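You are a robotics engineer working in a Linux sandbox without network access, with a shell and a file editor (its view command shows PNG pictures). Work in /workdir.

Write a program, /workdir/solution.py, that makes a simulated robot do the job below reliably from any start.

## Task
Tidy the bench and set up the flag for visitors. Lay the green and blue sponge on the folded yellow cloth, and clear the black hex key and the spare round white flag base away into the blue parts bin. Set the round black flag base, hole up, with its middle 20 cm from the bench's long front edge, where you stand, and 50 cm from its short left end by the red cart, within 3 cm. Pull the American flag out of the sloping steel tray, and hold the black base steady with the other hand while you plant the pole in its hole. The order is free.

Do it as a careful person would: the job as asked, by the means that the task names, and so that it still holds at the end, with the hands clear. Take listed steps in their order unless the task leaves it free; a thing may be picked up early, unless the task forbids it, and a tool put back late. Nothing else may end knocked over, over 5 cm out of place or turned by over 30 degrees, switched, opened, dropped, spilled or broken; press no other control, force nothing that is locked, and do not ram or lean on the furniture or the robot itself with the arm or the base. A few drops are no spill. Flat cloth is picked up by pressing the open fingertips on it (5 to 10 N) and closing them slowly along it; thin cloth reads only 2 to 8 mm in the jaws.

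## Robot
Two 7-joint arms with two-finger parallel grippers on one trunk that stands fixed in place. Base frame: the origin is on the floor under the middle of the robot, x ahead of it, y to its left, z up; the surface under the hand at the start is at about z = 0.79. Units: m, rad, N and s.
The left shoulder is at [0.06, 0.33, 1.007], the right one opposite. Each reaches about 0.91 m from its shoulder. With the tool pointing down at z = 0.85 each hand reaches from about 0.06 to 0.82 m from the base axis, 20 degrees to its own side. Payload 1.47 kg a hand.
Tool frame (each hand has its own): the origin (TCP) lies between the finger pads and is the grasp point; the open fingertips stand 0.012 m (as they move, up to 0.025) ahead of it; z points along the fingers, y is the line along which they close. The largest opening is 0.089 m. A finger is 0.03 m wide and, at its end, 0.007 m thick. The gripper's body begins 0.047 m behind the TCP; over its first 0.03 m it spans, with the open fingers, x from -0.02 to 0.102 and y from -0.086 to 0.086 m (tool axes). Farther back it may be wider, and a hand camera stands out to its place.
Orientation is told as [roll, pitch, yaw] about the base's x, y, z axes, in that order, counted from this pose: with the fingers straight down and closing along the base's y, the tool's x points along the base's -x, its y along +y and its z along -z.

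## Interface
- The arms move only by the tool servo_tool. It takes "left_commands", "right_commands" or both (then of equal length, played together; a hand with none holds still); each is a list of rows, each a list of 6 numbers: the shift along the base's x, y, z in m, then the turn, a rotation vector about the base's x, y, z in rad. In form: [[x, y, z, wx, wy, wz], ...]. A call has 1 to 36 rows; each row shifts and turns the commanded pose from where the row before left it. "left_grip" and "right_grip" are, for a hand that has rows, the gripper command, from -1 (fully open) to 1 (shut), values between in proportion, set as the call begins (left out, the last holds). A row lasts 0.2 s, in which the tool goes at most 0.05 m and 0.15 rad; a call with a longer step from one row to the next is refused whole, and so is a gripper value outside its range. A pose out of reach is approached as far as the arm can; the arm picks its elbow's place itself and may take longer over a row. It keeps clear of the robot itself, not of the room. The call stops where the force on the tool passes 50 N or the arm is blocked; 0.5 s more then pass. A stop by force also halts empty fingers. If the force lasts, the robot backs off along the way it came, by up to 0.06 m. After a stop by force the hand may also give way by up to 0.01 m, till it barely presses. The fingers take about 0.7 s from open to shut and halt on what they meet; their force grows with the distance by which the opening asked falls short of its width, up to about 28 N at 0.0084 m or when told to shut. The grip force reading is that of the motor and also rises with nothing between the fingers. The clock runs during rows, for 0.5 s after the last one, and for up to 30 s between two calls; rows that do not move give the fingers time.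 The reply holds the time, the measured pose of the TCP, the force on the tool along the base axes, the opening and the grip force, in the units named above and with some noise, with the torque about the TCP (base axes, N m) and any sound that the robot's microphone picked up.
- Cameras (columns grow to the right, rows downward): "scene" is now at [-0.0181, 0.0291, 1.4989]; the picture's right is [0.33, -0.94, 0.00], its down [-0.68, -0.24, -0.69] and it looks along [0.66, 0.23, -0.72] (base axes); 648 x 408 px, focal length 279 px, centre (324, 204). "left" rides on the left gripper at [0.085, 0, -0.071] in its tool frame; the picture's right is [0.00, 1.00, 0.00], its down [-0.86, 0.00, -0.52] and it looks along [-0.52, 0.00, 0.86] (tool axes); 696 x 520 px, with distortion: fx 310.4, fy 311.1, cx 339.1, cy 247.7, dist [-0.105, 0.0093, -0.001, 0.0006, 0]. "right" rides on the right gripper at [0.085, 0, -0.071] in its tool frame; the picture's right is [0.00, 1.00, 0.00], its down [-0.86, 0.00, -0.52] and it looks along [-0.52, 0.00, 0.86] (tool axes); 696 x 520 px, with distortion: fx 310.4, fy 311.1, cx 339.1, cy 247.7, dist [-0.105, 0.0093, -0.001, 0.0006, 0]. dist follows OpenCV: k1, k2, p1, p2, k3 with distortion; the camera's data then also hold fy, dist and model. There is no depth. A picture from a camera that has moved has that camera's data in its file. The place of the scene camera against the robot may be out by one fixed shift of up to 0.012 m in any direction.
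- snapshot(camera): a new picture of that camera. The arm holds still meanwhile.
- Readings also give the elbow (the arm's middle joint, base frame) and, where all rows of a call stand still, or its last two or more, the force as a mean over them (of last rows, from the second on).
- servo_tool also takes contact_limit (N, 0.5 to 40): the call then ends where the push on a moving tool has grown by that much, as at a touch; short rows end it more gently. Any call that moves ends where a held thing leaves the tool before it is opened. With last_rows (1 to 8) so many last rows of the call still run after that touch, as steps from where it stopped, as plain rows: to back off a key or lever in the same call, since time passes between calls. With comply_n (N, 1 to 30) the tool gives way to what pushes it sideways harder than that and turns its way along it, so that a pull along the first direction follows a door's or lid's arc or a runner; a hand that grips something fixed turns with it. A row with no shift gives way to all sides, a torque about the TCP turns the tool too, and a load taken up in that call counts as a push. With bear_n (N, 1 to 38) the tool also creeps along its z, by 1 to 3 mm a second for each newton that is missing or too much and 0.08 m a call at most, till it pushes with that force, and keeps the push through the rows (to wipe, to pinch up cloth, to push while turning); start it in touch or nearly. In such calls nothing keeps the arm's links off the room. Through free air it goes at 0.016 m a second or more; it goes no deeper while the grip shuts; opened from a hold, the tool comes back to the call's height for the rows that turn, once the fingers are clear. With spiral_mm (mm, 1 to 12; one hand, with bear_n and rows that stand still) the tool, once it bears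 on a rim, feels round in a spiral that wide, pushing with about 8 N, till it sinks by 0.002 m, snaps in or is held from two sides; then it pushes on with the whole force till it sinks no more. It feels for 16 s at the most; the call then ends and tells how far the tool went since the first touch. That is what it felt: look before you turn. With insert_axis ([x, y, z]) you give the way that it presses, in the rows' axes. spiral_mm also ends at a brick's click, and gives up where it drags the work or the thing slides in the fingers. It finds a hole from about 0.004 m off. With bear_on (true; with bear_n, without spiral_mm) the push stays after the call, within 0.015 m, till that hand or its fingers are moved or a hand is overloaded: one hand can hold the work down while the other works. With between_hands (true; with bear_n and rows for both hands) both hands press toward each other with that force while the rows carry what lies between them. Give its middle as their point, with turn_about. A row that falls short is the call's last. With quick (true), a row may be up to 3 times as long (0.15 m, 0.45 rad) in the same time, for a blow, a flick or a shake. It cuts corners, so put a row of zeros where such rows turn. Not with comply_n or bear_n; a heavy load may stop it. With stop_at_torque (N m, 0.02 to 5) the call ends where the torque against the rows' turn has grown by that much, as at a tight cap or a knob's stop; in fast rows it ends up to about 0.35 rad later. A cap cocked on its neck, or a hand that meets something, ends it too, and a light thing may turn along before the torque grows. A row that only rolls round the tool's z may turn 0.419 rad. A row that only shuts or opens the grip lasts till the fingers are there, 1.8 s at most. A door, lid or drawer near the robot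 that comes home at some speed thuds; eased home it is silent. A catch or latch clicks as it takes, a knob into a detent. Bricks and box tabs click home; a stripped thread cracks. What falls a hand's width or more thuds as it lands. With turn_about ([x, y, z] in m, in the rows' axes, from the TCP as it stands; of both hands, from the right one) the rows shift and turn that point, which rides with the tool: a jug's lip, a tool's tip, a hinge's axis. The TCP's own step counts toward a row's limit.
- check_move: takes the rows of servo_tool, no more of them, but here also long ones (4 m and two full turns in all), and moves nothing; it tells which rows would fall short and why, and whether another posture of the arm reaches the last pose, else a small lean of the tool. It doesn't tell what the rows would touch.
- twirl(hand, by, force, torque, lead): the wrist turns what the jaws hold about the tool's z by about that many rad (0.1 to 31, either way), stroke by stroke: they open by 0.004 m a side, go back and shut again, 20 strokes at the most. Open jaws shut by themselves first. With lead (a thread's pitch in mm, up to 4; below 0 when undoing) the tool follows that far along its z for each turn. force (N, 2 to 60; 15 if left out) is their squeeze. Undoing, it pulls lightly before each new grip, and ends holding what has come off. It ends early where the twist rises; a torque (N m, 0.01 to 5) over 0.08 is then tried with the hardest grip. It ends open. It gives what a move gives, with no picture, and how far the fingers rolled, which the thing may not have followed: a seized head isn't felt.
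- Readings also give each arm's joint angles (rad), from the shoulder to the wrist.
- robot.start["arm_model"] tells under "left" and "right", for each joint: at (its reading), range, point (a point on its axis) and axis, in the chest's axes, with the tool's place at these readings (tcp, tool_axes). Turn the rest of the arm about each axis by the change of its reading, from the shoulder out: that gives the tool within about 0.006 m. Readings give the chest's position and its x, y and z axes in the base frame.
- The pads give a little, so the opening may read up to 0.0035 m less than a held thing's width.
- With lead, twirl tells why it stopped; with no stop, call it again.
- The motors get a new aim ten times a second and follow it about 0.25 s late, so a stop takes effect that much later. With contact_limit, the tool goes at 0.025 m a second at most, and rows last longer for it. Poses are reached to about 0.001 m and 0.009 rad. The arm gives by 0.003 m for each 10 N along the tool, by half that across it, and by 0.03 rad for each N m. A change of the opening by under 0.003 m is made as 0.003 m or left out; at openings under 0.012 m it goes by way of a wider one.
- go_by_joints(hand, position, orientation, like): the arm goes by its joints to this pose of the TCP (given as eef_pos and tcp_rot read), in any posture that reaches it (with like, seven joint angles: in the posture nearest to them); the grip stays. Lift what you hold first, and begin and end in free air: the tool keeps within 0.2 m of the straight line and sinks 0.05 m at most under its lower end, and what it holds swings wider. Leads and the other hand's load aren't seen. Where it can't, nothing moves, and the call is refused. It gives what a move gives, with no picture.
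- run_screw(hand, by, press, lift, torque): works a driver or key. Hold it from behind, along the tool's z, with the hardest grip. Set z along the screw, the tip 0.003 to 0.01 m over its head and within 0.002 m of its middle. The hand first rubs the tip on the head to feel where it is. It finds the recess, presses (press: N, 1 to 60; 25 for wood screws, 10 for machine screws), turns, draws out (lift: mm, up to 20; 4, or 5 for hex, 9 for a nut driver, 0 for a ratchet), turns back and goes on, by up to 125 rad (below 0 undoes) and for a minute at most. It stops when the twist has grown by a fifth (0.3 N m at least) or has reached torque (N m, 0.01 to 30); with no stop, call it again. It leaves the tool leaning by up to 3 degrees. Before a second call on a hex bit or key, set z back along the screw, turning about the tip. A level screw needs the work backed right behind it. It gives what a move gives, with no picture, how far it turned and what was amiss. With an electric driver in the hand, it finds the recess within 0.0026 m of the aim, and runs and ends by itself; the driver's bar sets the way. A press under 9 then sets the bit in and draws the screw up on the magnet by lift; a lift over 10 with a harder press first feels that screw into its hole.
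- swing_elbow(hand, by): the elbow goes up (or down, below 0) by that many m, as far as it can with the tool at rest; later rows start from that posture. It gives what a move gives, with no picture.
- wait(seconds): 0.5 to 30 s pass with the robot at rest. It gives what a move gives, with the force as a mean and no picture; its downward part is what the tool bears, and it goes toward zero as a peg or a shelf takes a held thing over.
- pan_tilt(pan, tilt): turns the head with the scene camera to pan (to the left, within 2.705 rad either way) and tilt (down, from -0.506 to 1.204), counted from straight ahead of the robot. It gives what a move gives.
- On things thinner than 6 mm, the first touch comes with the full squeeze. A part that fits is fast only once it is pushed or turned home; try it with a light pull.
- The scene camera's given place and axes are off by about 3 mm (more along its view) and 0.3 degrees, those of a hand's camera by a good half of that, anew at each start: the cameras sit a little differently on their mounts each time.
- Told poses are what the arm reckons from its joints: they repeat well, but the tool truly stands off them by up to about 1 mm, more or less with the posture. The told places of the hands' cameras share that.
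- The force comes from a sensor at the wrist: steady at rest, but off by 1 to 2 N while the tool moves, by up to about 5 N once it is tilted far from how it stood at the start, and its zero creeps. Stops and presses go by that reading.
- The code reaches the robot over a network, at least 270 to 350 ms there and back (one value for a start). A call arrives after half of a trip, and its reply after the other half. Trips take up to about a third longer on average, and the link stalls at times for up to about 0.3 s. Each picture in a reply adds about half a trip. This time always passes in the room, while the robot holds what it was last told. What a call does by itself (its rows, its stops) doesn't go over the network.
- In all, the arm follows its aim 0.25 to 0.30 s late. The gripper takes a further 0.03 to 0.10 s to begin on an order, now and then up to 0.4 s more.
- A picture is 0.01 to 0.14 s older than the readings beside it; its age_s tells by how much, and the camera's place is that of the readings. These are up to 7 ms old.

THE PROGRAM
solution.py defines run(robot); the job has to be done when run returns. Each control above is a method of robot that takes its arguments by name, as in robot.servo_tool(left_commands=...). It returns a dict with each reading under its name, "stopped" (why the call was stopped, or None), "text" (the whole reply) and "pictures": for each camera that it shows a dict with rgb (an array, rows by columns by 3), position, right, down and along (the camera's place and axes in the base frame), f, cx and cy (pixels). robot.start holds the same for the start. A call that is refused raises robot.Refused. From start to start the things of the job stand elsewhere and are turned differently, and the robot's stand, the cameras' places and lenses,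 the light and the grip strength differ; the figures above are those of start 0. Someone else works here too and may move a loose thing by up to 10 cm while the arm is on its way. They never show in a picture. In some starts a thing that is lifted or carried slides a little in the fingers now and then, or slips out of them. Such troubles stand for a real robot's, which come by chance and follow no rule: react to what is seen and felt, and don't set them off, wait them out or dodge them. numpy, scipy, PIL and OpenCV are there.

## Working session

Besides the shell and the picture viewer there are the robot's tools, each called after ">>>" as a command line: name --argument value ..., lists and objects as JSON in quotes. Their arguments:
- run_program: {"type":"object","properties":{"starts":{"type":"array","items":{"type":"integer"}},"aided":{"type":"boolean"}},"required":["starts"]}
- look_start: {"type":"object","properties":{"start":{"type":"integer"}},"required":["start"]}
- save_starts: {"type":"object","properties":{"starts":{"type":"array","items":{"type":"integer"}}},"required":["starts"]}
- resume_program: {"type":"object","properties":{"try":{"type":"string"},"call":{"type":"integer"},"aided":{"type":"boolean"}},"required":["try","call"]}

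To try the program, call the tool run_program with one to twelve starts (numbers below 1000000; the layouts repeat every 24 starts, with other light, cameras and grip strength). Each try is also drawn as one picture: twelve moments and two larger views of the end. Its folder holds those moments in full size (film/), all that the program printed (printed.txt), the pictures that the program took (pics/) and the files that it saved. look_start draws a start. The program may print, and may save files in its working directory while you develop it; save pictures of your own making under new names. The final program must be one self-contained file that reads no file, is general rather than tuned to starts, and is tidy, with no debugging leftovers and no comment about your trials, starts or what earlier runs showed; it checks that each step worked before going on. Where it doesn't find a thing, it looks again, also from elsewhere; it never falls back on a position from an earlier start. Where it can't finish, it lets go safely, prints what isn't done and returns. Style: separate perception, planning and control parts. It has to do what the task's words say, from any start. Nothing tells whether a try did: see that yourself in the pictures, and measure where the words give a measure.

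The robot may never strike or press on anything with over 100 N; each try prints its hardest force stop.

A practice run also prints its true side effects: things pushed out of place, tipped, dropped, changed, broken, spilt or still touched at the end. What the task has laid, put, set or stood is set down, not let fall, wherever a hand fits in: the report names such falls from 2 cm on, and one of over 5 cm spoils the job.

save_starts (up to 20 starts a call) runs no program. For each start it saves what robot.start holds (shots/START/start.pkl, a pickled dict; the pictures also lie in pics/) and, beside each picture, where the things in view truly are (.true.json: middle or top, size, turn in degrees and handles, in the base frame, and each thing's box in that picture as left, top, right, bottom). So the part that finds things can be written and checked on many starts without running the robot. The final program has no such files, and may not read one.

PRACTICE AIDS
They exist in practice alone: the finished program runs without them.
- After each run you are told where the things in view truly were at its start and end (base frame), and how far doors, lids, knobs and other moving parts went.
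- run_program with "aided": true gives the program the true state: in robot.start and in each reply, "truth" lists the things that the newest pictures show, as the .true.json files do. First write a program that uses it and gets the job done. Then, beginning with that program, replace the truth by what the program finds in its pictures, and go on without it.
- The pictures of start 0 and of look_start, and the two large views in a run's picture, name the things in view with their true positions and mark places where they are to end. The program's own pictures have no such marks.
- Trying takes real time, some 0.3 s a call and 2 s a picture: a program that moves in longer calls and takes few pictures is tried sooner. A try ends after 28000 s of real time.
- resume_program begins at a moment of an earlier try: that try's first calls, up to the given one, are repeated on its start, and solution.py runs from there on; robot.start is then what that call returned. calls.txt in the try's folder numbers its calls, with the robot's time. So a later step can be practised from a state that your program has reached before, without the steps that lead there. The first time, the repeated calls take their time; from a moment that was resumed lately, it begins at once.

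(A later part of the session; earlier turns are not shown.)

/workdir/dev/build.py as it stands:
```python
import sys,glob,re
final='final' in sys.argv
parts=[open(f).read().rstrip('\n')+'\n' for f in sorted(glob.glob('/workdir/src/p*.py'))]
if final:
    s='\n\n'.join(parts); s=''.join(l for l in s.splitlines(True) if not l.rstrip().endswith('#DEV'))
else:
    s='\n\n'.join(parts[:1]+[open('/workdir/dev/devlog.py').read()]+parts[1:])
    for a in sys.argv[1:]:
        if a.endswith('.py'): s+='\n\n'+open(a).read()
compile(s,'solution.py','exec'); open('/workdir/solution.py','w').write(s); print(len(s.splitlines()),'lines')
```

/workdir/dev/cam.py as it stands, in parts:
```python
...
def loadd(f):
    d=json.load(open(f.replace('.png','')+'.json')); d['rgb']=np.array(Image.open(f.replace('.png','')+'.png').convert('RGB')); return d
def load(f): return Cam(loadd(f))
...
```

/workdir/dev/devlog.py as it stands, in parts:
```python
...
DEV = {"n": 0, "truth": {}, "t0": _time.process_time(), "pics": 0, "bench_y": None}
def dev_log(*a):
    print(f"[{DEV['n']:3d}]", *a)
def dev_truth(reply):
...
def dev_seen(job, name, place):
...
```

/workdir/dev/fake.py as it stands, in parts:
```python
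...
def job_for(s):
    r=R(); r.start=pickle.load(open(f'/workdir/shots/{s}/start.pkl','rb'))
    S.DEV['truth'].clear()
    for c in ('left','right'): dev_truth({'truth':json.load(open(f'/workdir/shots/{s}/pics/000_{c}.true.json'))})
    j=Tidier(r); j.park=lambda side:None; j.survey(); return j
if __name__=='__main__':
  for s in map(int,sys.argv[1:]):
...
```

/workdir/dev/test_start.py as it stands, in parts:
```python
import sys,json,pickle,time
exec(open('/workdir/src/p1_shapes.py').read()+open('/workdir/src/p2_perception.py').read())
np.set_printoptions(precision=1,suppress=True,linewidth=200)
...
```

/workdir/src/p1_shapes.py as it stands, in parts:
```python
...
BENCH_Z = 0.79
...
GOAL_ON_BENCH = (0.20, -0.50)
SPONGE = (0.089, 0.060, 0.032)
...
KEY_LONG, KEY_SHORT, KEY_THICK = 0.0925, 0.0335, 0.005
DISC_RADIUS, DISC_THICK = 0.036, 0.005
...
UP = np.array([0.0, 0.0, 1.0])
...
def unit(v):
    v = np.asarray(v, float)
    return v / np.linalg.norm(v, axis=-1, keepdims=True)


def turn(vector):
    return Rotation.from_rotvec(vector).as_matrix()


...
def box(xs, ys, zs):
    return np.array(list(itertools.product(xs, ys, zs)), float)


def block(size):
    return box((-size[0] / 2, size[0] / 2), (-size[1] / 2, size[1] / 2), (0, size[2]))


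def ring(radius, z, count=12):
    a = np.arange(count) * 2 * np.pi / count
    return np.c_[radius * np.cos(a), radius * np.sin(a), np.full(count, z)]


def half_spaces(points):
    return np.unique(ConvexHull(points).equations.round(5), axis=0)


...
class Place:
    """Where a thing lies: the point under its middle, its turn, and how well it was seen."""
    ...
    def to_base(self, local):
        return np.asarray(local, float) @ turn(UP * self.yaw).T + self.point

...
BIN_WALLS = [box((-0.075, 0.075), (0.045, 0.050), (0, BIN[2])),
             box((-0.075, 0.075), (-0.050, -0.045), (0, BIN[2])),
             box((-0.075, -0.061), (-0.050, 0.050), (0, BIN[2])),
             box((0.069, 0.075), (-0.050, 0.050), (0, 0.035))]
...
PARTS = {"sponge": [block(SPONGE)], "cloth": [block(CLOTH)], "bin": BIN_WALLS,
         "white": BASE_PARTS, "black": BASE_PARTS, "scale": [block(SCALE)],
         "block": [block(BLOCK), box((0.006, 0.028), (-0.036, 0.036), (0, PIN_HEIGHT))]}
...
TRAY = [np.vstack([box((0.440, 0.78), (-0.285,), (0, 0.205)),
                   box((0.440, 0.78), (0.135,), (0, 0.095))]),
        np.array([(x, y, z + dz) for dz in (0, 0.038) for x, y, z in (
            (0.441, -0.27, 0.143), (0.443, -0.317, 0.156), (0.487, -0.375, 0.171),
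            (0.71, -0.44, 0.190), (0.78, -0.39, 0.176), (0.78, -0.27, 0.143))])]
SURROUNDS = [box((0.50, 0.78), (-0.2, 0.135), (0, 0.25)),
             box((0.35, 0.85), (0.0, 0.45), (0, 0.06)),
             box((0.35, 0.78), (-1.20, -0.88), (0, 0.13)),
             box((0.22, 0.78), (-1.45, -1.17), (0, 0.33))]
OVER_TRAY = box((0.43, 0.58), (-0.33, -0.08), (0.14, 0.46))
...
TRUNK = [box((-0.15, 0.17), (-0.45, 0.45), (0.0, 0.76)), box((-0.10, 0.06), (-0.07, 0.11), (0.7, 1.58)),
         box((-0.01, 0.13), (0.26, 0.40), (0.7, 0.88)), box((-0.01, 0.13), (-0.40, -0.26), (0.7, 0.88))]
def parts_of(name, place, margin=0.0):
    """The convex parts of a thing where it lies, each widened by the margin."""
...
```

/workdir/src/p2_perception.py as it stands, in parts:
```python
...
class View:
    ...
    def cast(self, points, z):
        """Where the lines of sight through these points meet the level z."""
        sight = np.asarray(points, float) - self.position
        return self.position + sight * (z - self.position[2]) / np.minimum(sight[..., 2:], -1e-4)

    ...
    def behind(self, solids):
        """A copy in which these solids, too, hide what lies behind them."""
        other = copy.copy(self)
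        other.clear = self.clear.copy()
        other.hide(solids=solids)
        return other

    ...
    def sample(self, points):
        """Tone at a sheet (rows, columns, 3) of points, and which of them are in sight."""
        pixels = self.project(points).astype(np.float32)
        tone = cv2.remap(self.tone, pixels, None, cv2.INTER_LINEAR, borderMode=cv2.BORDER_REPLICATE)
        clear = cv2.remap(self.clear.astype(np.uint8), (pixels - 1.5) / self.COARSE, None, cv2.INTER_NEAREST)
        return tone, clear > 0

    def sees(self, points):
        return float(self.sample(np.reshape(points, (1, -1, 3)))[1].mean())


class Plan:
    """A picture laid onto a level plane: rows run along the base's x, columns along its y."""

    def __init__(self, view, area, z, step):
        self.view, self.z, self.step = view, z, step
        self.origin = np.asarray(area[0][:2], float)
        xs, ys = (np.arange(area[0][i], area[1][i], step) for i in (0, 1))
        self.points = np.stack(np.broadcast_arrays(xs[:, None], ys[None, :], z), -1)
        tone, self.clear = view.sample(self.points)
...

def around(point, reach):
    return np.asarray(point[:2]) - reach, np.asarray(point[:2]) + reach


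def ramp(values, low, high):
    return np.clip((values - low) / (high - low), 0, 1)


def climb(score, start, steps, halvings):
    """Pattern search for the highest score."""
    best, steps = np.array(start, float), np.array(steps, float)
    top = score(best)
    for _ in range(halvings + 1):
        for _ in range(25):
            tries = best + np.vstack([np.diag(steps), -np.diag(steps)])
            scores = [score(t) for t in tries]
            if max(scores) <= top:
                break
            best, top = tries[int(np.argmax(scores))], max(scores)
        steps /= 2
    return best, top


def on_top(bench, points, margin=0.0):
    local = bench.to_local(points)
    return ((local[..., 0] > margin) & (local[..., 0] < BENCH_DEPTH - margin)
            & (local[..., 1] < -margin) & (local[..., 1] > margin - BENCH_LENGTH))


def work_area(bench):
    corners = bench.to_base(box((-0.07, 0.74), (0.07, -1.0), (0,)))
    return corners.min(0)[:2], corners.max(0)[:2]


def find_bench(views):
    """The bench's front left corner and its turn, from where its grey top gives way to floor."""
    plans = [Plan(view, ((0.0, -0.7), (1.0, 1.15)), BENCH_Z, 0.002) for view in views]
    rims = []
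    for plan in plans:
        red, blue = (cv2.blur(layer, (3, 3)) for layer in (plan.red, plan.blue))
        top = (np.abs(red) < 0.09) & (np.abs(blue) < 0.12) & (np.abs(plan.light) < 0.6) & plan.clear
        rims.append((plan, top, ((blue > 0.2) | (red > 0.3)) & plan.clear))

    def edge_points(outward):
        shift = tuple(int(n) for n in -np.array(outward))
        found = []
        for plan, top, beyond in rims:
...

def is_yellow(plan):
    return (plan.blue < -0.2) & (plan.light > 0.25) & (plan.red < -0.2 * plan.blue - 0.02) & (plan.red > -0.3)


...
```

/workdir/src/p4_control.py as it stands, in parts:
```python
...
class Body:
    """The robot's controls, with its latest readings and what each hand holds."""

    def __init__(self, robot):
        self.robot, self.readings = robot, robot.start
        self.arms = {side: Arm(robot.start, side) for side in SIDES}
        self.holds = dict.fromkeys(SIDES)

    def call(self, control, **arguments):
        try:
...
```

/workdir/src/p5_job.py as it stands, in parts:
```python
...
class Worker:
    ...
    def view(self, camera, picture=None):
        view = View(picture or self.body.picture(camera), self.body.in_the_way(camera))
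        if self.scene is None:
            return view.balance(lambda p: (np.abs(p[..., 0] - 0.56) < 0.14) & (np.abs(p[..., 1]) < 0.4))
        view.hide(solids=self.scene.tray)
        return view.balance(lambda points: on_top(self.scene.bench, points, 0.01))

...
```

```bash
cd /workdir; grep -E "RESULT|seen key" runs/005_start1/printed.txt | cut -c1-200
```

```text
[  0] seen key [0.5051 0.0762 0.79  ] yaw 34 q 1.00 1 err [-4.8  0.6] tyaw 34.0 tilt 0
[  5] seen key [0.5131 0.0772 0.79  ] yaw 34 q 0.92 1 err [3.2 1.6] tyaw 34.0 tilt 0
RESULT pitch 0 press 0.0 touch-plan 0.0 pressed 0.0 0.6 shut 0.0037 5.7 w 0.0 0.0 {'name': 'hex key', 'centre': [0.502, 0.088, 0.792], 'size': [0.095, 0.036, 0.005], 'yaw': 34.0, 'tilt': 0, 'foot_top_
[ 16] seen key [0.5051 0.0882 0.79  ] yaw 33 q 0.97 1 err [3.2 0.6] tyaw 34.0 tilt 0
[ 18] seen key [0.5051 0.0887 0.79  ] yaw 33 q 0.97 1 err [3.2 1.1] tyaw 34.0 tilt 0
RESULT pitch 0 press 0.001 touch-plan -0.0001 pressed 0.0 2.2 shut -0.0002 2.2 w 0.0064 0.0064 {'name': 'hex key', 'centre': [0.494, 0.101, 0.822], 'size': [0.095, 0.036, 0.005], 'yaw': 34.0, 'tilt': 
[ 29] seen key [0.5041 0.0922 0.79  ] yaw 33 q 0.94 1 err [1.5 4.8] tyaw 33.0 tilt 0
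[ 31] seen key [0.5066 0.0892 0.79  ] yaw 33 q 0.95 1 err [4.  1.8] tyaw 33.0 tilt 0
RESULT pitch 10 press 0.0 touch-plan -0.0002 pressed 0.0 0.1 shut 0.0002 0.3 w 0.006 0.0056 {'name': 'hex key', 'centre': [0.496, 0.1, 0.817], 'size': [0.095, 0.036, 0.005], 'yaw': 33.0, 'tilt': 18, '
[ 42] seen key [0.5066 0.0902 0.79  ] yaw 34 q 0.99 1 err [3.5 2.5] tyaw 35.0 tilt 0
[ 44] seen key [0.5061 0.0902 0.79  ] yaw 34 q 0.98 1 err [3.  2.5] tyaw 35.0 tilt 0
RESULT pitch 10 press 0.0012 touch-plan -0.0001 pressed 0.0 2.0 shut -0.0002 1.7 w 0.0064 0.0056 {'name': 'hex key', 'centre': [0.495, 0.101, 0.816], 'size': [0.095, 0.036, 0.005], 'yaw': 34.0, 'tilt'
[ 55] seen key [0.5066 0.0897 0.79  ] yaw 35 q 0.99 1 err [4.5 2. ] tyaw 35.0 tilt 0
[ 57] seen key [0.5061 0.0897 0.79  ] yaw 34 q 1.00 1 err [4. 2.] tyaw 35.0 tilt 0
RESULT pitch 20 press 0.0 touch-plan -0.0002 pressed 0.0 0.2 shut 0.0002 0.0 w 0.0064 0.0064 {'name': 'hex key', 'centre': [0.495, 0.101, 0.823], 'size': [0.095, 0.036, 0.005], 'yaw': 34.0, 'tilt': 0,
[ 68] seen key [0.5061 0.0877 0.79  ] yaw 34 q 0.99 1 err [4. 2.] tyaw 35.0 tilt 0
[ 70] seen key [0.5061 0.0877 0.79  ] yaw 34 q 1.00 1 err [4. 2.] tyaw 35.0 tilt 0
RESULT pitch 20 press 0.0012 touch-plan -0.0003 pressed 0.0 2.0 shut -0.0002 2.6 w 0.0064 0.0064 {'name': 'hex key', 'centre': [0.495, 0.098, 0.822], 'size': [0.095, 0.036, 0.005], 'yaw': 34.0, 'tilt'
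[ 82] seen key [0.5066 0.0877 0.79  ] yaw 34 q 1.00 1 err [4.7 2.1] tyaw 34.0 tilt 0
[ 84] seen key [0.5046 0.0912 0.79  ] yaw 35 q 1.00 1 err [2.7 5.6] tyaw 34.0 tilt 0
RESULT pitch 30 press 0.0012 touch-plan -0.0003 pressed 0.0 1.8 shut -0.0002 2.2 w 0.0064 0.0064 {'name': 'hex key', 'centre': [0.492, 0.101, 0.821], 'size': [0.095, 0.036, 0.005], 'yaw': 36.0, 'tilt'
[ 96] seen key [0.5051 0.0912 0.79  ] yaw 36 q 1.00 1 err [4.5 2.2] tyaw 37.0 tilt 0
[ 98] seen key None
RESULT pitch 40 press 0.0012 touch-plan -0.0005 pressed 0.0 1.9 shut -0.0002 1.8 w 0.0064 0.0064 {'name': 'hex key', 'centre': [0.492, 0.101, 0.822], 'size': [0.095, 0.036, 0.005], 'yaw': 35.0, 'tilt'
[109] seen key None
[111] seen key [0.5006 0.0917 0.79  ] yaw 35 q 0.97 1 err [0.3 4.8] tyaw 36.0 tilt 0
RESULT pitch -20 press 0.0012 touch-plan 0.0001 pressed -0.0001 2.2 shut -0.0003 2.4 w 0.006 0.006 {'name': 'hex key', 'centre': [0.49, 0.104, 0.822], 'size': [0.095, 0.036, 0.005], 'yaw': 34.0, 'tilt
[122] seen key [0.4961 0.0932 0.79  ] yaw 34 q 0.95 1 err [-1.8  2.6] tyaw 34.0 tilt 0
```

```bash
cd /workdir; python3 - <<'EOF'
p='src/p2_perception.py'; s=open(p).read()
a=s.index('class Plan:'); b=s.index('def around(')
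s=s[:a]+'''class Sheet:
    """A picture laid onto a plane, whose two axes run along the rows and the columns."""

    def __init__(self, view, corner, axes, size, step):
        self.view, self.corner, self.axes, self.step = view, corner, np.array(axes, float), step
        rows, cols = (np.arange(0, length, step) for length in size)
        self.points = corner + rows[:, None, None] * self.axes[0] + cols[None, :, None] * self.axes[1]
        tone, self.clear = view.sample(self.points)
        self.light, self.red, self.blue = (np.ascontiguousarray(tone[..., i]) for i in range(3))

    @classmethod
    def level(cls, view, area, z, step):
        """The level z over an area, without the parts that are seen too flatly."""
        sheet = cls(view, np.r_[area[0][:2], z], np.eye(3)[:2], area[1][:2] - area[0][:2], step)
        sheet.clear &= unit(view.position - sheet.points)[..., 2] > 0.3
        return sheet

    @classmethod
    def facing(cls, view, middle, along, size, step):
        """A plane through a point that holds the direction `along` and faces the camera."""
        axes = np.array([unit(along), unit(np.cross(along, middle - view.position))])
        return cls(view, middle - np.array(size) / 2 @ axes, axes, size, step)

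    def cells(self, points):
        """Row and column in which points appear."""
        normal = np.cross(*self.axes)
        depth = (self.corner - self.view.position) @ normal
        sight = np.asarray(points, float) - self.view.position
        hits = self.view.position + sight / np.maximum(sight @ normal / depth, 0.05)[..., None]
        return (hits - self.corner) @ self.axes.T / self.step

    def read(self, layer, points):
        """Interpolated values of a layer of a level sheet, at any array of x and y."""
        cells = ((points - self.corner[:2]) / self.step).astype(np.float32)
        flat = cells.reshape(-1, 2)[:, ::-1]
        padded = np.pad(flat, ((0, -len(flat) % 1024), (0, 0))).reshape(-1, 1024, 2)
        values = cv2.remap(layer.astype(np.float32), padded, None, cv2.INTER_LINEAR, borderValue=np.nan)
        return values.ravel()[:len(flat)].reshape(cells.shape[:-1])

    def outline(self, parts):
        """Mask of what the convex parts cover."""
        mask = np.zeros(self.clear.shape, np.uint8)
        for part in parts:
            cells = np.clip(self.cells(part)[:, ::-1], -3000, 3000)
            cv2.fillConvexPoly(mask, cv2.convexHull(np.round(cells * 16).astype(np.int32)), 1, shift=4)
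        return mask > 0

    def blobs(self, mask, least_area):
        """Middles of the patches of a mask, the largest first."""
        mask = cv2.morphologyEx(mask.astype(np.uint8), cv2.MORPH_OPEN, np.ones((3, 3), np.uint8))
        _, _, stats, middles = cv2.connectedComponentsWithStats(mask)
        order = 1 + np.argsort(-stats[1:, cv2.CC_STAT_AREA])
        return [self.corner + middles[i][::-1] * self.step @ self.axes for i in order
                if stats[i, cv2.CC_STAT_AREA] * self.step ** 2 >= least_area]

    def over(self, bench, margin=0.0):
        """Which cells have the bench's top behind them."""
        return on_top(bench, self.view.cast(self.points, BENCH_Z), margin)


'''+s[b:]
s=s.replace('''def ramp(''','''def widen(area, by):
    return area[0] - by, area[1] + by


def within(area, points):
    return np.all((points[..., :2] >= area[0]) & (points[..., :2] <= area[1]), -1)


def ramp(''')
s=s.replace("Plan(view, ((0.0, -0.7), (1.0, 1.15)), BENCH_Z, 0.002)","Sheet.level(view, np.array([(0.0, -0.7), (1.0, 1.15)]), BENCH_Z, 0.002)")
a=s.index('def is_yellow')
head=s[:a].replace('plans','sheets').replace('plan.','sheet.').replace('plan,','sheet,').replace('for plan in','for sheet in')
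s=head+'''def is_yellow(sheet):
    return (sheet.blue < -0.2) & (sheet.light > 0.15) & (sheet.red < -0.2 * sheet.blue - 0.02) & (sheet.red > -0.3)


def is_wood(sheet):
    return (sheet.blue < -0.14) & (sheet.red > -0.1 * sheet.blue) & (sheet.red < 0.55) & (sheet.light > -0.35)


def is_slate(sheet):
    return (cv2.blur(sheet.blue - 0.3 * sheet.light, (3, 3)) > 0.1) & (sheet.blue < 0.3) & (sheet.red > -0.15)


def is_green(sheet):
    return (sheet.red < -0.17) & (sheet.blue < 0.08)


def is_blue(sheet):
    return (sheet.blue > 0.25) & (sheet.red < -0.12)


def is_sponge(sheet):
    return is_green(sheet) | (sheet.red < -0.2)


def plain_votes(colour):
    return lambda sheet, bench: colour(sheet) * 2.0 - 1


def cloth_votes(sheet, bench):
    return np.where(is_yellow(sheet), 1.0, is_sponge(sheet) * sheet.over(bench) - 1.0)


def bin_votes(sheet, bench):
    carpet = ~sheet.over(bench, 0.004) & is_blue(sheet) & (sheet.blue < 0.56)
    return np.where(carpet | (sheet.light > 0.55), 0.0, is_blue(sheet) * 2.0 - 1)


def sponge_votes(sheet, bench):
    carpet = ~sheet.over(bench, 0.004) & is_blue(sheet)
    return np.where(carpet, 0.0, is_sponge(sheet) * 2.0 - 1)


@dataclass
class ColouredFinder:
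    """Finds a thing by laying its outline on votes: 1 for it, -1 against it, 0 unknown."""
    colour: object
    votes: object
    shapes: dict
    least_area: float
    yaws: object
    least_quality: float

    def fit(self, view, bench, start, yaws, step):
        """The best place near `start`; its quality is the agreement, given with the share in sight."""
        parts = self.shapes[start.form]
        corners = np.vstack(parts)
        middle = start.point + UP * corners[:, 2].max() / 2
        size = 2 * np.linalg.norm(corners, axis=1).max() + 0.1
        sheet = Sheet.facing(view, middle, np.cross(middle - view.position, view.axes[0]), (size, size), 0.0015)
        votes = self.votes(sheet, bench) * sheet.clear

        def place_at(state):
            return replace(start, point=np.r_[state[:2], start.point[2]], yaw=state[2])

        def mask(state):
            return sheet.outline([place_at(state).to_base(part) for part in parts])

        def score(state):
            return float(votes[mask(state)].sum())

        states = sorted(((*start.point[:2], yaw) for yaw in yaws), key=score, reverse=True)
        fits = [climb(score, state, (step, step, 12 * step), 3, 25 if len(yaws) > 1 else 1) for state in states[:4]]
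        state = max(fits, key=lambda fit: fit[1])[0]
        inside = mask(state)
        rim = (cv2.dilate(inside.astype(np.uint8), np.ones((13, 13), np.uint8)) > 0) & ~inside
        agree, against = (votes[inside] > 0).sum(), (votes[inside] < 0).sum() + (votes[rim] > 0).sum()
        in_sight = (votes[inside] != 0).mean() if inside.any() else 0.0
        return replace(place_at(state), quality=agree / max(agree + against, 1)), in_sight

    def find(self, view, bench, area, z):
        height = np.vstack(next(iter(self.shapes.values())))[:, 2].max()
        sheet = Sheet.level(view, area, z + height / 2, 0.003)
        best = None
        for seed in sheet.blobs(self.colour(sheet) & sheet.clear & sheet.over(bench), self.least_area)[:3]:
            for rank, form in enumerate(self.shapes):
                place, in_sight = self.fit(view, bench, Place(np.r_[seed[:2], z], form=form),
                                           bench.yaw + np.array(self.yaws), 0.008)
                place.quality *= min(1.0, 1.3 * in_sight) - 0.05 * bool(rank)
                if best is None or place.quality > best.quality:
                    best = place
                if place.quality > 0.85:
                    break
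        return best

    def rate(self, view, bench, place):
        fitted, in_sight = self.fit(view, bench, place, [place.yaw], 0.003)
        return fitted.quality if in_sight > 0.15 else None


@dataclass
class DiscFinder:
    """Finds a flag base as a circle along which `strength` is greater inside than outside."""
    strength: object
    contrast: float
    least_quality: float

    def rim_steps(self, sheet, layer, centres, inner, outer):
        circle = ring(1, 0, 32)[:, :2]
        inside, outside = (sheet.read(layer, centres[..., None, :] + r * circle) for r in (inner, outer))
        return (inside - outside) / self.contrast

    def search(self, view, bench, area, z, least_seen):
        step = 0.001 if np.ptp(area, axis=0).max() < 0.4 else 0.0015
        sheet = Sheet.level(view, widen(area, 0.05), z + DISC_THICK / 2, step)
        layer = np.where(sheet.clear, cv2.blur(self.strength(sheet), (3, 3)), np.nan)

        def score(centres):
            steps = np.clip(self.rim_steps(sheet, layer, centres, DISC_RADIUS - 0.004, DISC_RADIUS + 0.007), -1, 1)
            return np.nansum(steps, -1) / np.maximum(np.isfinite(steps).sum(-1), least_seen)

        def sharpness(centre):
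            steps = self.rim_steps(sheet, layer, centre, DISC_RADIUS - 0.0018, DISC_RADIUS + 0.0018)
            return np.nansum(np.clip(steps, -1, 2))

        filled = cv2.blur(np.nan_to_num(np.minimum(layer, 2 * self.contrast)), (int(0.05 / step),) * 2)
        likely = (filled > 0.2 * self.contrast) & within(area, sheet.points) & on_top(bench, sheet.points)
        centres = sheet.points[::2, ::2][likely[::2, ::2]][:, :2]
        if not len(centres):
            return None
        centre, _ = climb(sharpness, centres[np.argmax(score(centres))], (0.002, 0.002), 3, 3)
        return Place(np.r_[centre, z], 0.0, float(score(centre)))

    def find(self, view, bench, area, z):
        return self.search(view, bench, area, z, 24)

    def rate(self, view, bench, place):
        if view.sees(place.to_base(ring(DISC_RADIUS, DISC_THICK))) < 0.3:
            return None
        found = self.search(view, bench, around(place.point, 0.007), place.point[2], 8)
        return found.quality if found else 0.0


def darkness(sheet):
    colourful = (np.abs(sheet.red) > 0.2) | (np.abs(sheet.blue - 0.05) > 0.27)
    return np.where(colourful, -0.1, 2.5 * sheet.blue - sheet.light)


def whiteness(sheet):
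    return sheet.light - 1.5 * (np.abs(sheet.blue - 0.07) + np.abs(sheet.red))


class KeyFinder:
    """Finds the hex key as a dark L on even ground. Its place is the middle of the long arm,
    with yaw toward the bend; form is 1 where the short arm turns left, else -1."""
    least_quality = 0.7

    def __init__(self):
        half = KEY_LONG / 2
        stations = np.array([(a, 0) for a in np.linspace(0.004 - half, half - 0.012, 10)]
                            + [(half, b) for b in (0.012, 0.020, KEY_SHORT - 0.005)]
                            + [(-half - 0.01, 0), (half + 0.012, 0), (half, KEY_SHORT + 0.01), (half, -0.011)])
        across = 0.007 * np.array([(0, 1)] * 10 + [(1, 0)] * 3 + [(0, 1)] * 2 + [(1, 0)] * 2)
        self.probes = np.stack([stations, stations + across, stations - across])

    @staticmethod
    def layer(view, area, z):
        sheet = Sheet.level(view, widen(area, 0.07), z + KEY_THICK / 2, 0.001)
        colour = np.maximum(np.abs(sheet.red) - 0.15, 0) + np.maximum(-sheet.blue - 0.12, 0)
        layer = cv2.blur(1.5 * np.clip(sheet.blue, -0.15, 0.15) - sheet.light - 2 * colour, (3, 3))
        return sheet, layer

    def ridges(self, sheet, layer, centres, yaw, form):
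        """How far each station stands out from both its sides; nan where it is hidden."""
        offsets = (self.probes * (1, form)) @ turn(UP * yaw)[:2, :2].T
        middle, left, right = np.moveaxis(sheet.read(layer, centres[..., None, None, :] + offsets), -2, 0)
        return middle - np.maximum(left, right) - 0.5 * np.abs(left - right)

    def score(self, sheet, layer, centres, yaw, form, full=0.15):
        r = np.clip(np.nan_to_num(self.ridges(sheet, layer, centres, yaw, form)) / full, -0.5, 1)
        return 0.6 * r[..., :10].mean(-1) + 0.4 * r[..., 10:13].mean(-1) - 0.4 * np.maximum(r[..., 13:], 0).mean(-1)

    def find(self, view, bench, area, z):
        sheet, layer = self.layer(view, area, z)
        thin = cv2.morphologyEx(layer, cv2.MORPH_TOPHAT, cv2.getStructuringElement(cv2.MORPH_ELLIPSE, (13, 13)))
        crest = (thin > 0.12) & (thin >= cv2.dilate(thin, np.ones((3, 3), np.uint8)) * 0.97)
        layer = np.where(sheet.clear, layer, np.nan)
        centres = sheet.points[crest & sheet.clear & within(area, sheet.points) & on_top(bench, sheet.points, 0.005)]
        if not len(centres):
            return None
        centres = centres[np.unique(np.round(centres / 0.002), axis=0, return_index=True)[1], :2]
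        centres = centres[np.argsort(-sheet.read(thin, centres))[:2500]]
        leads = []
        for yaw, form in itertools.product(np.radians(np.arange(0, 360, 4)), (1, -1)):
            scores = self.score(sheet, layer, centres, yaw, form)
            leads.append((scores.max(), *centres[np.argmax(scores)], yaw, form))
        found = []
        for _, x, y, yaw, form in sorted(leads, reverse=True)[:5]:
            state, _ = climb(lambda s, f=form: self.score(sheet, layer, s[:2], s[2], f, 0.6),
                             (x, y, yaw), (0.002, 0.002, 0.03), 2)
            quality = float(self.score(sheet, layer, state[:2], state[2], form))
            found.append(Place(np.r_[state[:2], z], state[2], quality, form))
        return max(found, key=lambda place: place.quality)

    def rate(self, view, bench, place):
        sheet, layer = self.layer(view, around(place.point, 0.0), place.point[2])
        centres = place.to_base(box((0,), np.linspace(-0.006, 0.006, 13), (0,)))[:, :2]
        ridges = np.vstack([self.ridges(sheet, np.where(sheet.clear, layer, np.nan), centres, place.yaw + slant,
                                        place.form)[:, :10] for slant in (-0.05, 0, 0.05)])
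        seen = np.isfinite(ridges).sum(1)
        if seen.max() < 3:
            return None
        return float((np.nansum(np.clip(ridges / 0.1, -0.5, 1), 1) / np.maximum(seen, 3)).max())


SPONGE_FORMS = (SPONGE, (SPONGE[0], SPONGE[2], SPONGE[1]), (SPONGE[1], SPONGE[2], SPONGE[0]))
FINDERS = {
    "bin": ColouredFinder(is_blue, bin_votes, {None: BIN_WALLS + [block((0.14, 0.09, 0.005))]},
                          0.004, np.arange(24) * np.pi / 12, 0.72),
    "cloth": ColouredFinder(is_yellow, cloth_votes, {None: PARTS["cloth"]}, 0.003, np.arange(6) * np.pi / 12, 0.65),
    "block": ColouredFinder(is_wood, plain_votes(is_wood), {None: PARTS["block"][:1]}, 0.002, (-0.2, 0, 0.2), 0.45),
    "scale": ColouredFinder(is_slate, plain_votes(is_slate), {None: PARTS["scale"]}, 0.012, (-0.15, 0, 0.15), 0.5),
    "sponge": ColouredFinder(is_sponge, sponge_votes, {form: [block(form)] for form in SPONGE_FORMS},
                             0.0012, np.arange(12) * np.pi / 12, 0.68),
    "white": DiscFinder(whiteness, 0.4, 0.72),
    "black": DiscFinder(darkness, 0.2, 0.7),
    "key": KeyFinder()}


class Scene:
    """What is known of the bench and of the things on it."""

    def __init__(self, bench):
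        self.bench = bench
        self.places = {}
        self.flag_solids = [bench.to_base(OVER_TRAY)]
        self.tray = [half_spaces(bench.to_base(part)) for part in TRAY]
        self.surrounds = [half_spaces(bench.to_base(part)) for part in SURROUNDS]
        self.trunk = [half_spaces(part) for part in TRUNK]

    def goal(self):
        return self.bench.to_base((*GOAL_ON_BENCH, 0))

    def things(self, without=(), margin=0.0):
        return [half_spaces(part) for name, place in self.places.items() if name not in without
                for part in parts_of(name, place, margin)]

    def solids(self, without=()):
        flag = [] if "flag" in without else [half_spaces(part) for part in self.flag_solids]
        return self.tray + self.surrounds + self.trunk + self.things(without) + flag

    def masked(self, name, view):
        """The view without the other things, which could hide this one or be taken for it."""
        return view.behind(self.surrounds[2:] + self.things((name, "cloth", "key"), 0.005))

    def find(self, name, views, area=None, z=BENCH_Z):
        """The best sighting of a thing in these views, or None."""
        finder = FINDERS[name]
        area = work_area(self.bench) if area is None else area
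        found = [finder.find(self.masked(name, view), self.bench, area, z) for view in views]
        return max((place for place in found if place and place.quality >= finder.least_quality),
                   key=lambda place: place.quality, default=None)

    def is_gone(self, name, view):
        """Whether the view shows that a thing is no longer where it was."""
        rating = FINDERS[name].rate(self.masked(name, view), self.bench, self.places[name])
        dev_log("rate", name, rating)  #DEV
        return rating is not None and rating < 0.6
'''
s=s.replace("def climb(score, start, steps, halvings):","def climb(score, start, steps, halvings, moves=25):").replace("for _ in range(25):\n            tries","for _ in range(moves):\n            tries")
open(p,'w').write(s)
EOF
python3 dev/build.py
cat > dev/replay.py <<'EOF'
# rebuilds the views of a run from its pictures and states
import sys,pickle,glob,json,time,re
sys.path.insert(0,'/workdir'); sys.path.insert(0,'/workdir/dev'); import solution as S; from solution import *
from cam import loadd
from fake import job_for,R
def snaps(run):
    states=sorted(glob.glob(f'{run}/state_*.pkl')); pics=[p for p in sorted(glob.glob(f'{run}/pics/*.png')) if not p.split('/')[-1].startswith('000')]
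    return [(int(re.findall(r'(\d+)\.pkl',s)[0]),s,p) for s,p in zip(states,pics)]
def view_of(j,s,p):
    st=pickle.load(open(s,'rb')); j.body.readings=st['readings']; dev_truth(st)
    cam=p.split('_')[-1][:-4]; return j.view(cam,loadd(p)),cam,st
if __name__=='__main__':
    run=sys.argv[1]; j=job_for(int(run.rstrip('/').split('start')[-1])%24); names=sys.argv[2].split(','); sel=set(map(int,sys.argv[3:]))
    for n,s,p in snaps(run):
        if sel and n not in sel: continue
        v,cam,st=view_of(j,s,p); S.DEV['n']=n
        for name in names:
            k=j.scene.places.get(name); t=time.time()
            f=FINDERS[name].find(j.scene.masked(name,v),j.scene.bench,around(k.point,.17) if k else work_area(j.scene.bench),BENCH_Z); dev_seen(j,name,f)
            if k: j.scene.is_gone(name,v)
EOF
cd /tmp; python3 /workdir/dev/replay.py /workdir/runs/004_start0 sponge 7 13 16 18;  python3 /workdir/dev/replay.py /workdir/runs/004_start0 cloth 23 25 32 | tail -6; python3 /workdir/dev/replay.py /workdir/runs/004_start0 key 36 39 48 57 61 74 85 | tail -14;  python3 /workdir/dev/replay.py /workdir/runs/005_start1 key 96 98 109 | tail -6
```

```text
1509 lines
[  0] bench [0.3108 0.5322 0.79  ] -0.25 goal [0.5086 0.0314 0.79  ]
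[  0] seen bin [0.3605 0.1019 0.79  ] yaw 267 q 0.94 None err [-0.5 -1.1] tyaw -3.0 tilt 0
[  0] seen cloth [0.4794 0.2963 0.79  ] yaw -16 q 0.87 None err [ 1.4 -1.7] tyaw -106.0 tilt 0
[  0] seen block [ 0.6278 -0.224   0.79  ] yaw -3 q 0.68 None 
[  0] seen scale [ 0.821  -0.2057  0.79  ] yaw 0 q 0.91 None 
[  0] seen sponge [0.7129 0.1717 0.79  ] yaw 62 q 0.96 (0.089, 0.06, 0.032) err [-0.1 -2.3] tyaw None tilt None
[  0] seen white [0.6504 0.323  0.79  ] yaw 0 q 1.00 None err [-0.6 -2. ] tyaw -115.0 tilt 0
[  0] seen black [0.6652 0.0103 0.79  ] yaw 0 q 0.97 None err [-2.8 -0.7] tyaw 26.0 tilt 0
[  0] seen key [0.6344 0.121  0.79  ] yaw 83 q 1.00 1 err [-2.8 -0.8] tyaw 82.0 tilt 0
[  7] seen sponge [0.7126 0.1707 0.79  ] yaw 63 q 0.95 (0.089, 0.06, 0.032) err [-0.4 -3.3] tyaw None tilt None
[  7] rate sponge 0.9519600307455803
[ 13] seen sponge [0.7122 0.1716 0.79  ] yaw 62 q 0.96 (0.089, 0.06, 0.032) err [-0.8 -2.4] tyaw None tilt None
[ 13] rate sponge 0.9625648628613788
[ 16] seen sponge [0.7125 0.1706 0.79  ] yaw 61 q 0.97 (0.089, 0.06, 0.032) err [-0.5 -3.4] tyaw None tilt None
[ 16] rate sponge 0.974191063174114
[ 18] seen sponge [0.7062 0.1724 0.79  ] yaw 73 q 0.91 (0.089, 0.06, 0.032) err [-6.8 -1.6] tyaw None tilt None
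[ 18] rate sponge 0.9878172588832488
[ 23] seen cloth [0.4823 0.2821 0.79  ] yaw -3 q 0.54 None err [  4.3 -15.9] tyaw -106.0 tilt 0
[ 23] rate cloth 0.8928007221846085
[ 25] seen cloth [0.4779 0.3017 0.79  ] yaw 73 q 0.52 None err [-0.1  3.7] tyaw -106.0 tilt 0
[ 25] rate cloth 0.9035774175517048
[ 32] seen cloth None
[ 32] rate cloth 0.3468411779511704
[ 36] seen key [0.6359 0.117  0.79  ] yaw 82 q 0.99 1 err [-1.3 -4.8] tyaw 82.0 tilt 0
[ 36] rate key 1.0
[ 39] seen key [0.6389 0.1165 0.79  ] yaw 81 q 0.55 1 err [ 1.7 -5.3] tyaw 82.0 tilt 0
[ 39] rate key 1.0
[ 48] seen key [0.6394 0.116  0.79  ] yaw 81 q 0.70 1 err [ 2.2 -5.8] tyaw 82.0 tilt 0
[ 48] rate key 0.960172176361084
[ 57] seen key [0.6394 0.114  0.79  ] yaw 75 q 0.54 1 err [ 2.2 -7.8] tyaw 82.0 tilt 0
[ 57] rate key 1.0
[ 61] seen key [0.6404 0.1145 0.79  ] yaw 76 q 0.55 1 err [ 3.2 -7.3] tyaw 82.0 tilt 0
[ 61] rate key 0.7559298515319824
[ 74] seen key [0.6404 0.1145 0.79  ] yaw 80 q 0.43 1 err [ 3.2 -7.3] tyaw 82.0 tilt 0
[ 74] rate key 0.9106114387512207
[ 85] seen key [0.6554 0.1125 0.79  ] yaw 80 q 0.57 1 err [ 3.1 -6.9] tyaw 84.0 tilt 0
[ 85] rate key -0.32323209444681805
[ 96] seen key [0.5051 0.0912 0.79  ] yaw 36 q 1.00 1 err [4.5 2.2] tyaw 37.0 tilt 0
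[ 96] rate key -0.2637485027313232
[ 98] seen key [0.5016 0.0892 0.79  ] yaw 36 q 0.60 1 err [1.  0.2] tyaw 37.0 tilt 0
[ 98] rate key -0.2699610233306885
[109] seen key [0.5086 0.0922 0.79  ] yaw 35 q 0.60 1 err [8.3 5.3] tyaw 36.0 tilt 0
[109] rate key -0.27586348056793214
```

```bash
cd /tmp; cat > /workdir/dev/t_survey.py <<'EOF'
import sys; sys.path.insert(0,'/workdir/dev')
from fake import *
for s in range(12):
    print('== ',s); job_for(s)
EOF
python3 /workdir/dev/t_survey.py | cut -c7-130
```

```text
bench [0.3108 0.5322 0.79  ] -0.25 goal [0.5086 0.0314 0.79  ]
seen bin [0.3605 0.1019 0.79  ] yaw 267 q 0.94 None err [-0.5 -1.1] tyaw -3.0 tilt 0
seen cloth [0.4794 0.2963 0.79  ] yaw -16 q 0.87 None err [ 1.4 -1.7] tyaw -106.0 tilt 0
seen block [ 0.6278 -0.224   0.79  ] yaw -3 q 0.68 None 
seen scale [ 0.821  -0.2057  0.79  ] yaw 0 q 0.91 None 
seen sponge [0.7129 0.1717 0.79  ] yaw 62 q 0.96 (0.089, 0.06, 0.032) err [-0.1 -2.3] tyaw None tilt None
seen white [0.6504 0.323  0.79  ] yaw 0 q 1.00 None err [-0.6 -2. ] tyaw -115.0 tilt 0
seen black [0.6652 0.0103 0.79  ] yaw 0 q 0.97 None err [-2.8 -0.7] tyaw 26.0 tilt 0
seen key [0.6344 0.121  0.79  ] yaw 83 q 1.00 1 err [-2.8 -0.8] tyaw 82.0 tilt 0

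bench [0.3134 0.4339 0.79  ] -0.25 goal [ 0.5112 -0.0669  0.79  ]
seen bin [ 0.3779 -0.1422  0.79  ] yaw 10 q 0.97 None err [-0.1 -3.2] tyaw 100.0 tilt 0
seen cloth [0.4413 0.29   0.79  ] yaw 23 q 0.90 None err [-0.7  2. ] tyaw 21.0 tilt 0
seen block [ 0.6257 -0.3073  0.79  ] yaw -9 q 0.57 None 
seen scale [ 0.824  -0.2929  0.79  ] yaw -1 q 0.92 None 
seen sponge [0.7646 0.0269 0.79  ] yaw 25 q 0.96 (0.089, 0.06, 0.032) err [ 0.6 -3.1] tyaw None tilt None
seen white [0.6628 0.2857 0.79  ] yaw 0 q 1.00 None err [ 1.8 -0.3] tyaw -117.0 tilt 0
seen black [ 0.6436 -0.129   0.79  ] yaw 0 q 0.98 None err [-0.4 -4. ] tyaw 175.0 tilt 0
seen key [0.5051 0.0762 0.79  ] yaw 34 q 1.00 1 err [-4.8  0.6] tyaw 34.0 tilt 0

bench [0.208 0.734 0.79 ] 0.0 goal [0.408 0.234 0.79 ]
seen bin [0.2964 0.4031 0.79  ] yaw 18 q 0.95 None err [-1.6  1.1] tyaw 107.0 tilt 0
seen cloth [0.3939 0.616  0.79  ] yaw 47 q 0.85 None err [-2.1  5. ] tyaw -44.0 tilt 0
seen block [ 0.5255 -0.0057  0.79  ] yaw 1 q 0.84 None 
seen scale [0.7274 0.0075 0.79  ] yaw 1 q 0.75 None 
seen sponge [0.7434 0.3015 0.79  ] yaw 21 q 0.97 (0.089, 0.06, 0.032) err [-2.6  0.5] tyaw None tilt None
seen white [0.5378 0.592  0.79  ] yaw 0 q 1.00 None err [-4.2  2. ] tyaw 16.0 tilt 0
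seen black [0.5152 0.1358 0.79  ] yaw 0 q 1.00 None err [ 1.2 -3.3] tyaw 178.0 tilt 0
seen key [0.543 0.43  0.79 ] yaw 49 q 1.00 1 err [-7.   0.9] tyaw 49.0 tilt 0

bench [0.3117 0.436  0.79  ] -0.25 goal [ 0.5096 -0.0649  0.79  ]
seen bin [ 0.378  -0.1354  0.79  ] yaw 170 q 0.98 None err [-3.  -1.4] tyaw -100.0 tilt 0
seen cloth [0.3786 0.3162 0.79  ] yaw 8 q 0.88 None err [2.6 4.2] tyaw 99.0 tilt 0
seen block [ 0.6294 -0.2957  0.79  ] yaw -6 q 0.86 None 
seen scale [ 0.8173 -0.279   0.79  ] yaw 0 q 0.83 None 
seen sponge [0.7234 0.073  0.79  ] yaw 127 q 0.96 (0.089, 0.06, 0.032) err [-3.6 -2. ] tyaw None tilt None
seen white [0.6349 0.206  0.79  ] yaw 0 q 1.00 None err [0.9 2. ] tyaw 108.0 tilt 0
seen black [ 0.6571 -0.1287  0.79  ] yaw 0 q 0.96 None err [-1.9  5.3] tyaw -98.0 tilt 0
seen key [0.4434 0.1188 0.79  ] yaw 1 q 1.00 1 err [-1.9  4.3] tyaw 1.0 tilt 0

bench [0.3636 0.6827 0.79  ] -0.25 goal [0.5614 0.1818 0.79  ]
seen bin [0.44  0.306 0.79 ] yaw 2 q 0.94 None err [ 7. -3.] tyaw 91.0 tilt 0
seen cloth [0.4396 0.4664 0.79  ] yaw 16 q 0.88 None err [ 4.6 -2.6] tyaw 15.0 tilt 0
seen block [ 0.6761 -0.0647  0.79  ] yaw -1 q 0.82 None 
seen scale [0.9115 0.3876 0.79  ] yaw -1 q 0.62 None 
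seen sponge [0.7607 0.2641 0.79  ] yaw 101 q 0.97 (0.089, 0.06, 0.032) err [ 1.7 10.1] tyaw None tilt None
seen white [0.664  0.5304 0.79  ] yaw 0 q 1.00 None err [ 5.  -2.6] tyaw -128.0 tilt 0
seen black [0.6655 0.1277 0.79  ] yaw 0 q 1.00 None err [-2.5  3.7] tyaw 108.0 tilt 0
seen key None

bench [0.2662 0.685  0.79  ] -0.25 goal [0.464  0.1841 0.79  ]
seen bin [0.3417 0.2385 0.79  ] yaw 69 q 0.94 None err [ 3.7 -0.5] tyaw 159.0 tilt 0
seen cloth [0.3242 0.571  0.79  ] yaw 46 q 0.86 None err [4.2 0. ] tyaw -135.0 tilt 0
seen block [ 0.611  -0.0178  0.79  ] yaw 1 q 0.90 None 
seen scale [0.8249 0.3743 0.79  ] yaw -10 q 0.64 None 
seen sponge [0.8036 0.1922 0.79  ] yaw 9 q 0.97 (0.089, 0.06, 0.032) err [ 2.6 -1.8] tyaw None tilt None
seen white [0.5848 0.4827 0.79  ] yaw 0 q 1.00 None err [-0.2 -0.3] tyaw 170.0 tilt 0
seen black [0.6168 0.176  0.79  ] yaw 0 q 1.00 None err [ 1.8 -4. ] tyaw -90.0 tilt 0
seen key [0.4608 0.5197 0.79  ] yaw 236 q 0.93 1 err [-1.9 -1.8] tyaw -124.0 tilt 0

bench [0.3093 0.533  0.79  ] -0.25 goal [0.5071 0.0322 0.79  ]
seen bin [0.3721 0.1573 0.79  ] yaw 53 q 0.95 None err [-1.9  1.3] tyaw 143.0 tilt 0
seen cloth [0.4594 0.4217 0.79  ] yaw 30 q 0.86 None err [ 0.4 -0.3] tyaw -150.0 tilt 0
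seen block [ 0.6564 -0.1691  0.79  ] yaw -2 q 0.86 None 
seen scale [ 0.8433 -0.1501  0.79  ] yaw 0 q 0.82 None 
seen sponge [0.602  0.1671 0.79  ] yaw 70 q 0.97 (0.089, 0.06, 0.032) err [-3.  -0.9] tyaw None tilt None
seen white [0.6614 0.3171 0.79  ] yaw 0 q 1.00 None err [-2.6 -0.9] tyaw -55.0 tilt 0
seen black [0.6324 0.0551 0.79  ] yaw 0 q 0.98 None err [-3.6  2.1] tyaw 107.0 tilt 0
seen key [0.4929 0.2428 0.79  ] yaw 270 q 0.92 1 err [-3.6  1.6] tyaw -91.0 tilt 0

bench [0.314 0.54  0.79 ] 0.0 goal [0.514 0.04  0.79 ]
seen bin [0.3722 0.0185 0.79  ] yaw 282 q 0.96 None err [ 4.2 -0.5] tyaw 11.0 tilt 0
seen cloth [0.4016 0.4619 0.79  ] yaw 39 q 0.89 None err [0.6 2.9] tyaw 130.0 tilt 0
seen block [ 0.6531 -0.1677  0.79  ] yaw -2 q 0.69 None 
seen scale [ 0.8571 -0.1513  0.79  ] yaw 1 q 0.83 None 
seen sponge [ 0.5177 -0.0019  0.79  ] yaw 84 q 0.95 (0.089, 0.06, 0.032) err [-1.3 -0.9] tyaw None tilt None
seen white [0.6828 0.3783 0.79  ] yaw 0 q 1.00 None err [0.8 2.3] tyaw 116.0 tilt 0
seen black [ 0.6968 -0.0315  0.79  ] yaw 0 q 0.76 None err [3.8 0.5] tyaw -90.0 tilt 0
seen key [0.421 0.304 0.79 ] yaw 96 q 1.00 1 err [ 2.5 -0.4] tyaw 95.0 tilt 0

bench [0.3114 0.4352 0.79  ] -0.25 goal [ 0.5092 -0.0657  0.79  ]
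seen bin [ 0.376 -0.089  0.79 ] yaw 278 q 0.95 None err [ 0. -0.] tyaw 8.0 tilt 0
seen cloth [0.3799 0.256  0.79  ] yaw 36 q 0.90 None err [-1.1  2. ] tyaw 37.0 tilt 0
seen block [ 0.6273 -0.3149  0.79  ] yaw -1 q 0.58 None 
seen scale [ 0.8232 -0.2955  0.79  ] yaw -0 q 0.89 None 
seen sponge [ 0.7729 -0.1247  0.79  ] yaw 70 q 0.96 (0.089, 0.06, 0.032) err [ 0.9 -0.7] tyaw None tilt None
seen white [0.6353 0.2694 0.79  ] yaw 0 q 1.00 None err [-3.7  0.4] tyaw 9.0 tilt 0
seen black [ 0.6346 -0.1576  0.79  ] yaw 0 q 0.97 None err [-5.4  4.4] tyaw -66.0 tilt 0
seen key None

bench [0.2627 0.4866 0.79  ] -0.25 goal [ 0.4605 -0.0143  0.79  ]
seen bin [ 0.3565 -0.1715  0.79  ] yaw 207 q 0.94 None err [2.5 1.5] tyaw -63.0 tilt 0
seen cloth [0.5383 0.3963 0.79  ] yaw 31 q 0.87 None err [5.3 1.3] tyaw -147.0 tilt 0
seen block [ 0.5771 -0.2842  0.79  ] yaw -7 q 0.63 None 
seen scale [ 0.7753 -0.2617  0.79  ] yaw -0 q 0.90 None 
seen sponge [0.7872 0.027  0.79  ] yaw 138 q 0.96 (0.089, 0.06, 0.032) err [4.2 2. ] tyaw None tilt None
seen white [0.5811 0.2521 0.79  ] yaw 0 q 1.00 None err [1.1 0.1] tyaw -90.0 tilt 0
seen black [ 0.6128 -0.0816  0.79  ] yaw 0 q 0.98 None err [-0.2  2.4] tyaw -87.0 tilt 0
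seen key [0.3818 0.2339 0.79  ] yaw 73 q 1.00 1 err [-2.7 -0.6] tyaw 73.0 tilt 0

bench [0.4131 0.4336 0.79  ] -0.25 goal [ 0.6109 -0.0673  0.79  ]
seen bin [ 0.5072 -0.0521  0.79  ] yaw 266 q 0.93 None err [ 2.2 -2.1] tyaw -4.0 tilt 0
seen cloth [0.5245 0.3512 0.79  ] yaw -30 q 0.86 None err [ 4.5 -3.8] tyaw -28.0 tilt 0
seen block [ 0.7268 -0.3293  0.79  ] yaw -1 q 0.62 None 
seen scale [ 0.925  -0.3059  0.79  ] yaw -1 q 0.82 None 
seen sponge [0.8137 0.1199 0.79  ] yaw 46 q 0.96 (0.089, 0.06, 0.032) err [ 2.7 -5.1] tyaw None tilt None
seen white [0.787  0.2776 0.79  ] yaw 0 q 1.00 None err [ 3.  -4.4] tyaw 85.0 tilt 0
seen black [ 0.7447 -0.1619  0.79  ] yaw 0 q 0.95 None err [-2.3 -0.9] tyaw -82.0 tilt 0
seen key [0.6217 0.0764 0.79  ] yaw 270 q 0.99 1 err [ 0.2 -1.6] tyaw -90.0 tilt 0

bench [0.2601 0.4884 0.79  ] -0.25 goal [ 0.4579 -0.0124  0.79  ]
seen bin [ 0.3155 -0.0882  0.79  ] yaw 307 q 0.96 None err [-2.5  2.8] tyaw 37.0 tilt 0
seen cloth [0.3993 0.3458 0.79  ] yaw 58 q 0.91 None err [-0.7  1.8] tyaw 58.0 tilt 0
seen block [ 0.5785 -0.2578  0.79  ] yaw 1 q 0.85 None 
seen scale [ 0.7733 -0.2297  0.79  ] yaw 0 q 0.90 None 
seen sponge [ 0.5733 -0.1589  0.79  ] yaw 13 q 0.95 (0.089, 0.06, 0.032) err [ 1.3 -1.9] tyaw None tilt None
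seen white [0.608  0.3297 0.79  ] yaw 0 q 1.00 None err [1.  0.7] tyaw 49.0 tilt 0
seen black [0.5602 0.0834 0.79  ] yaw 0 q 1.00 None err [-1.8  1.4] tyaw 74.0 tilt 0
seen key [0.6457 0.0257 0.79  ] yaw 298 q 0.93 1 err [-2.3  2.3] tyaw -61.0 tilt 0
```

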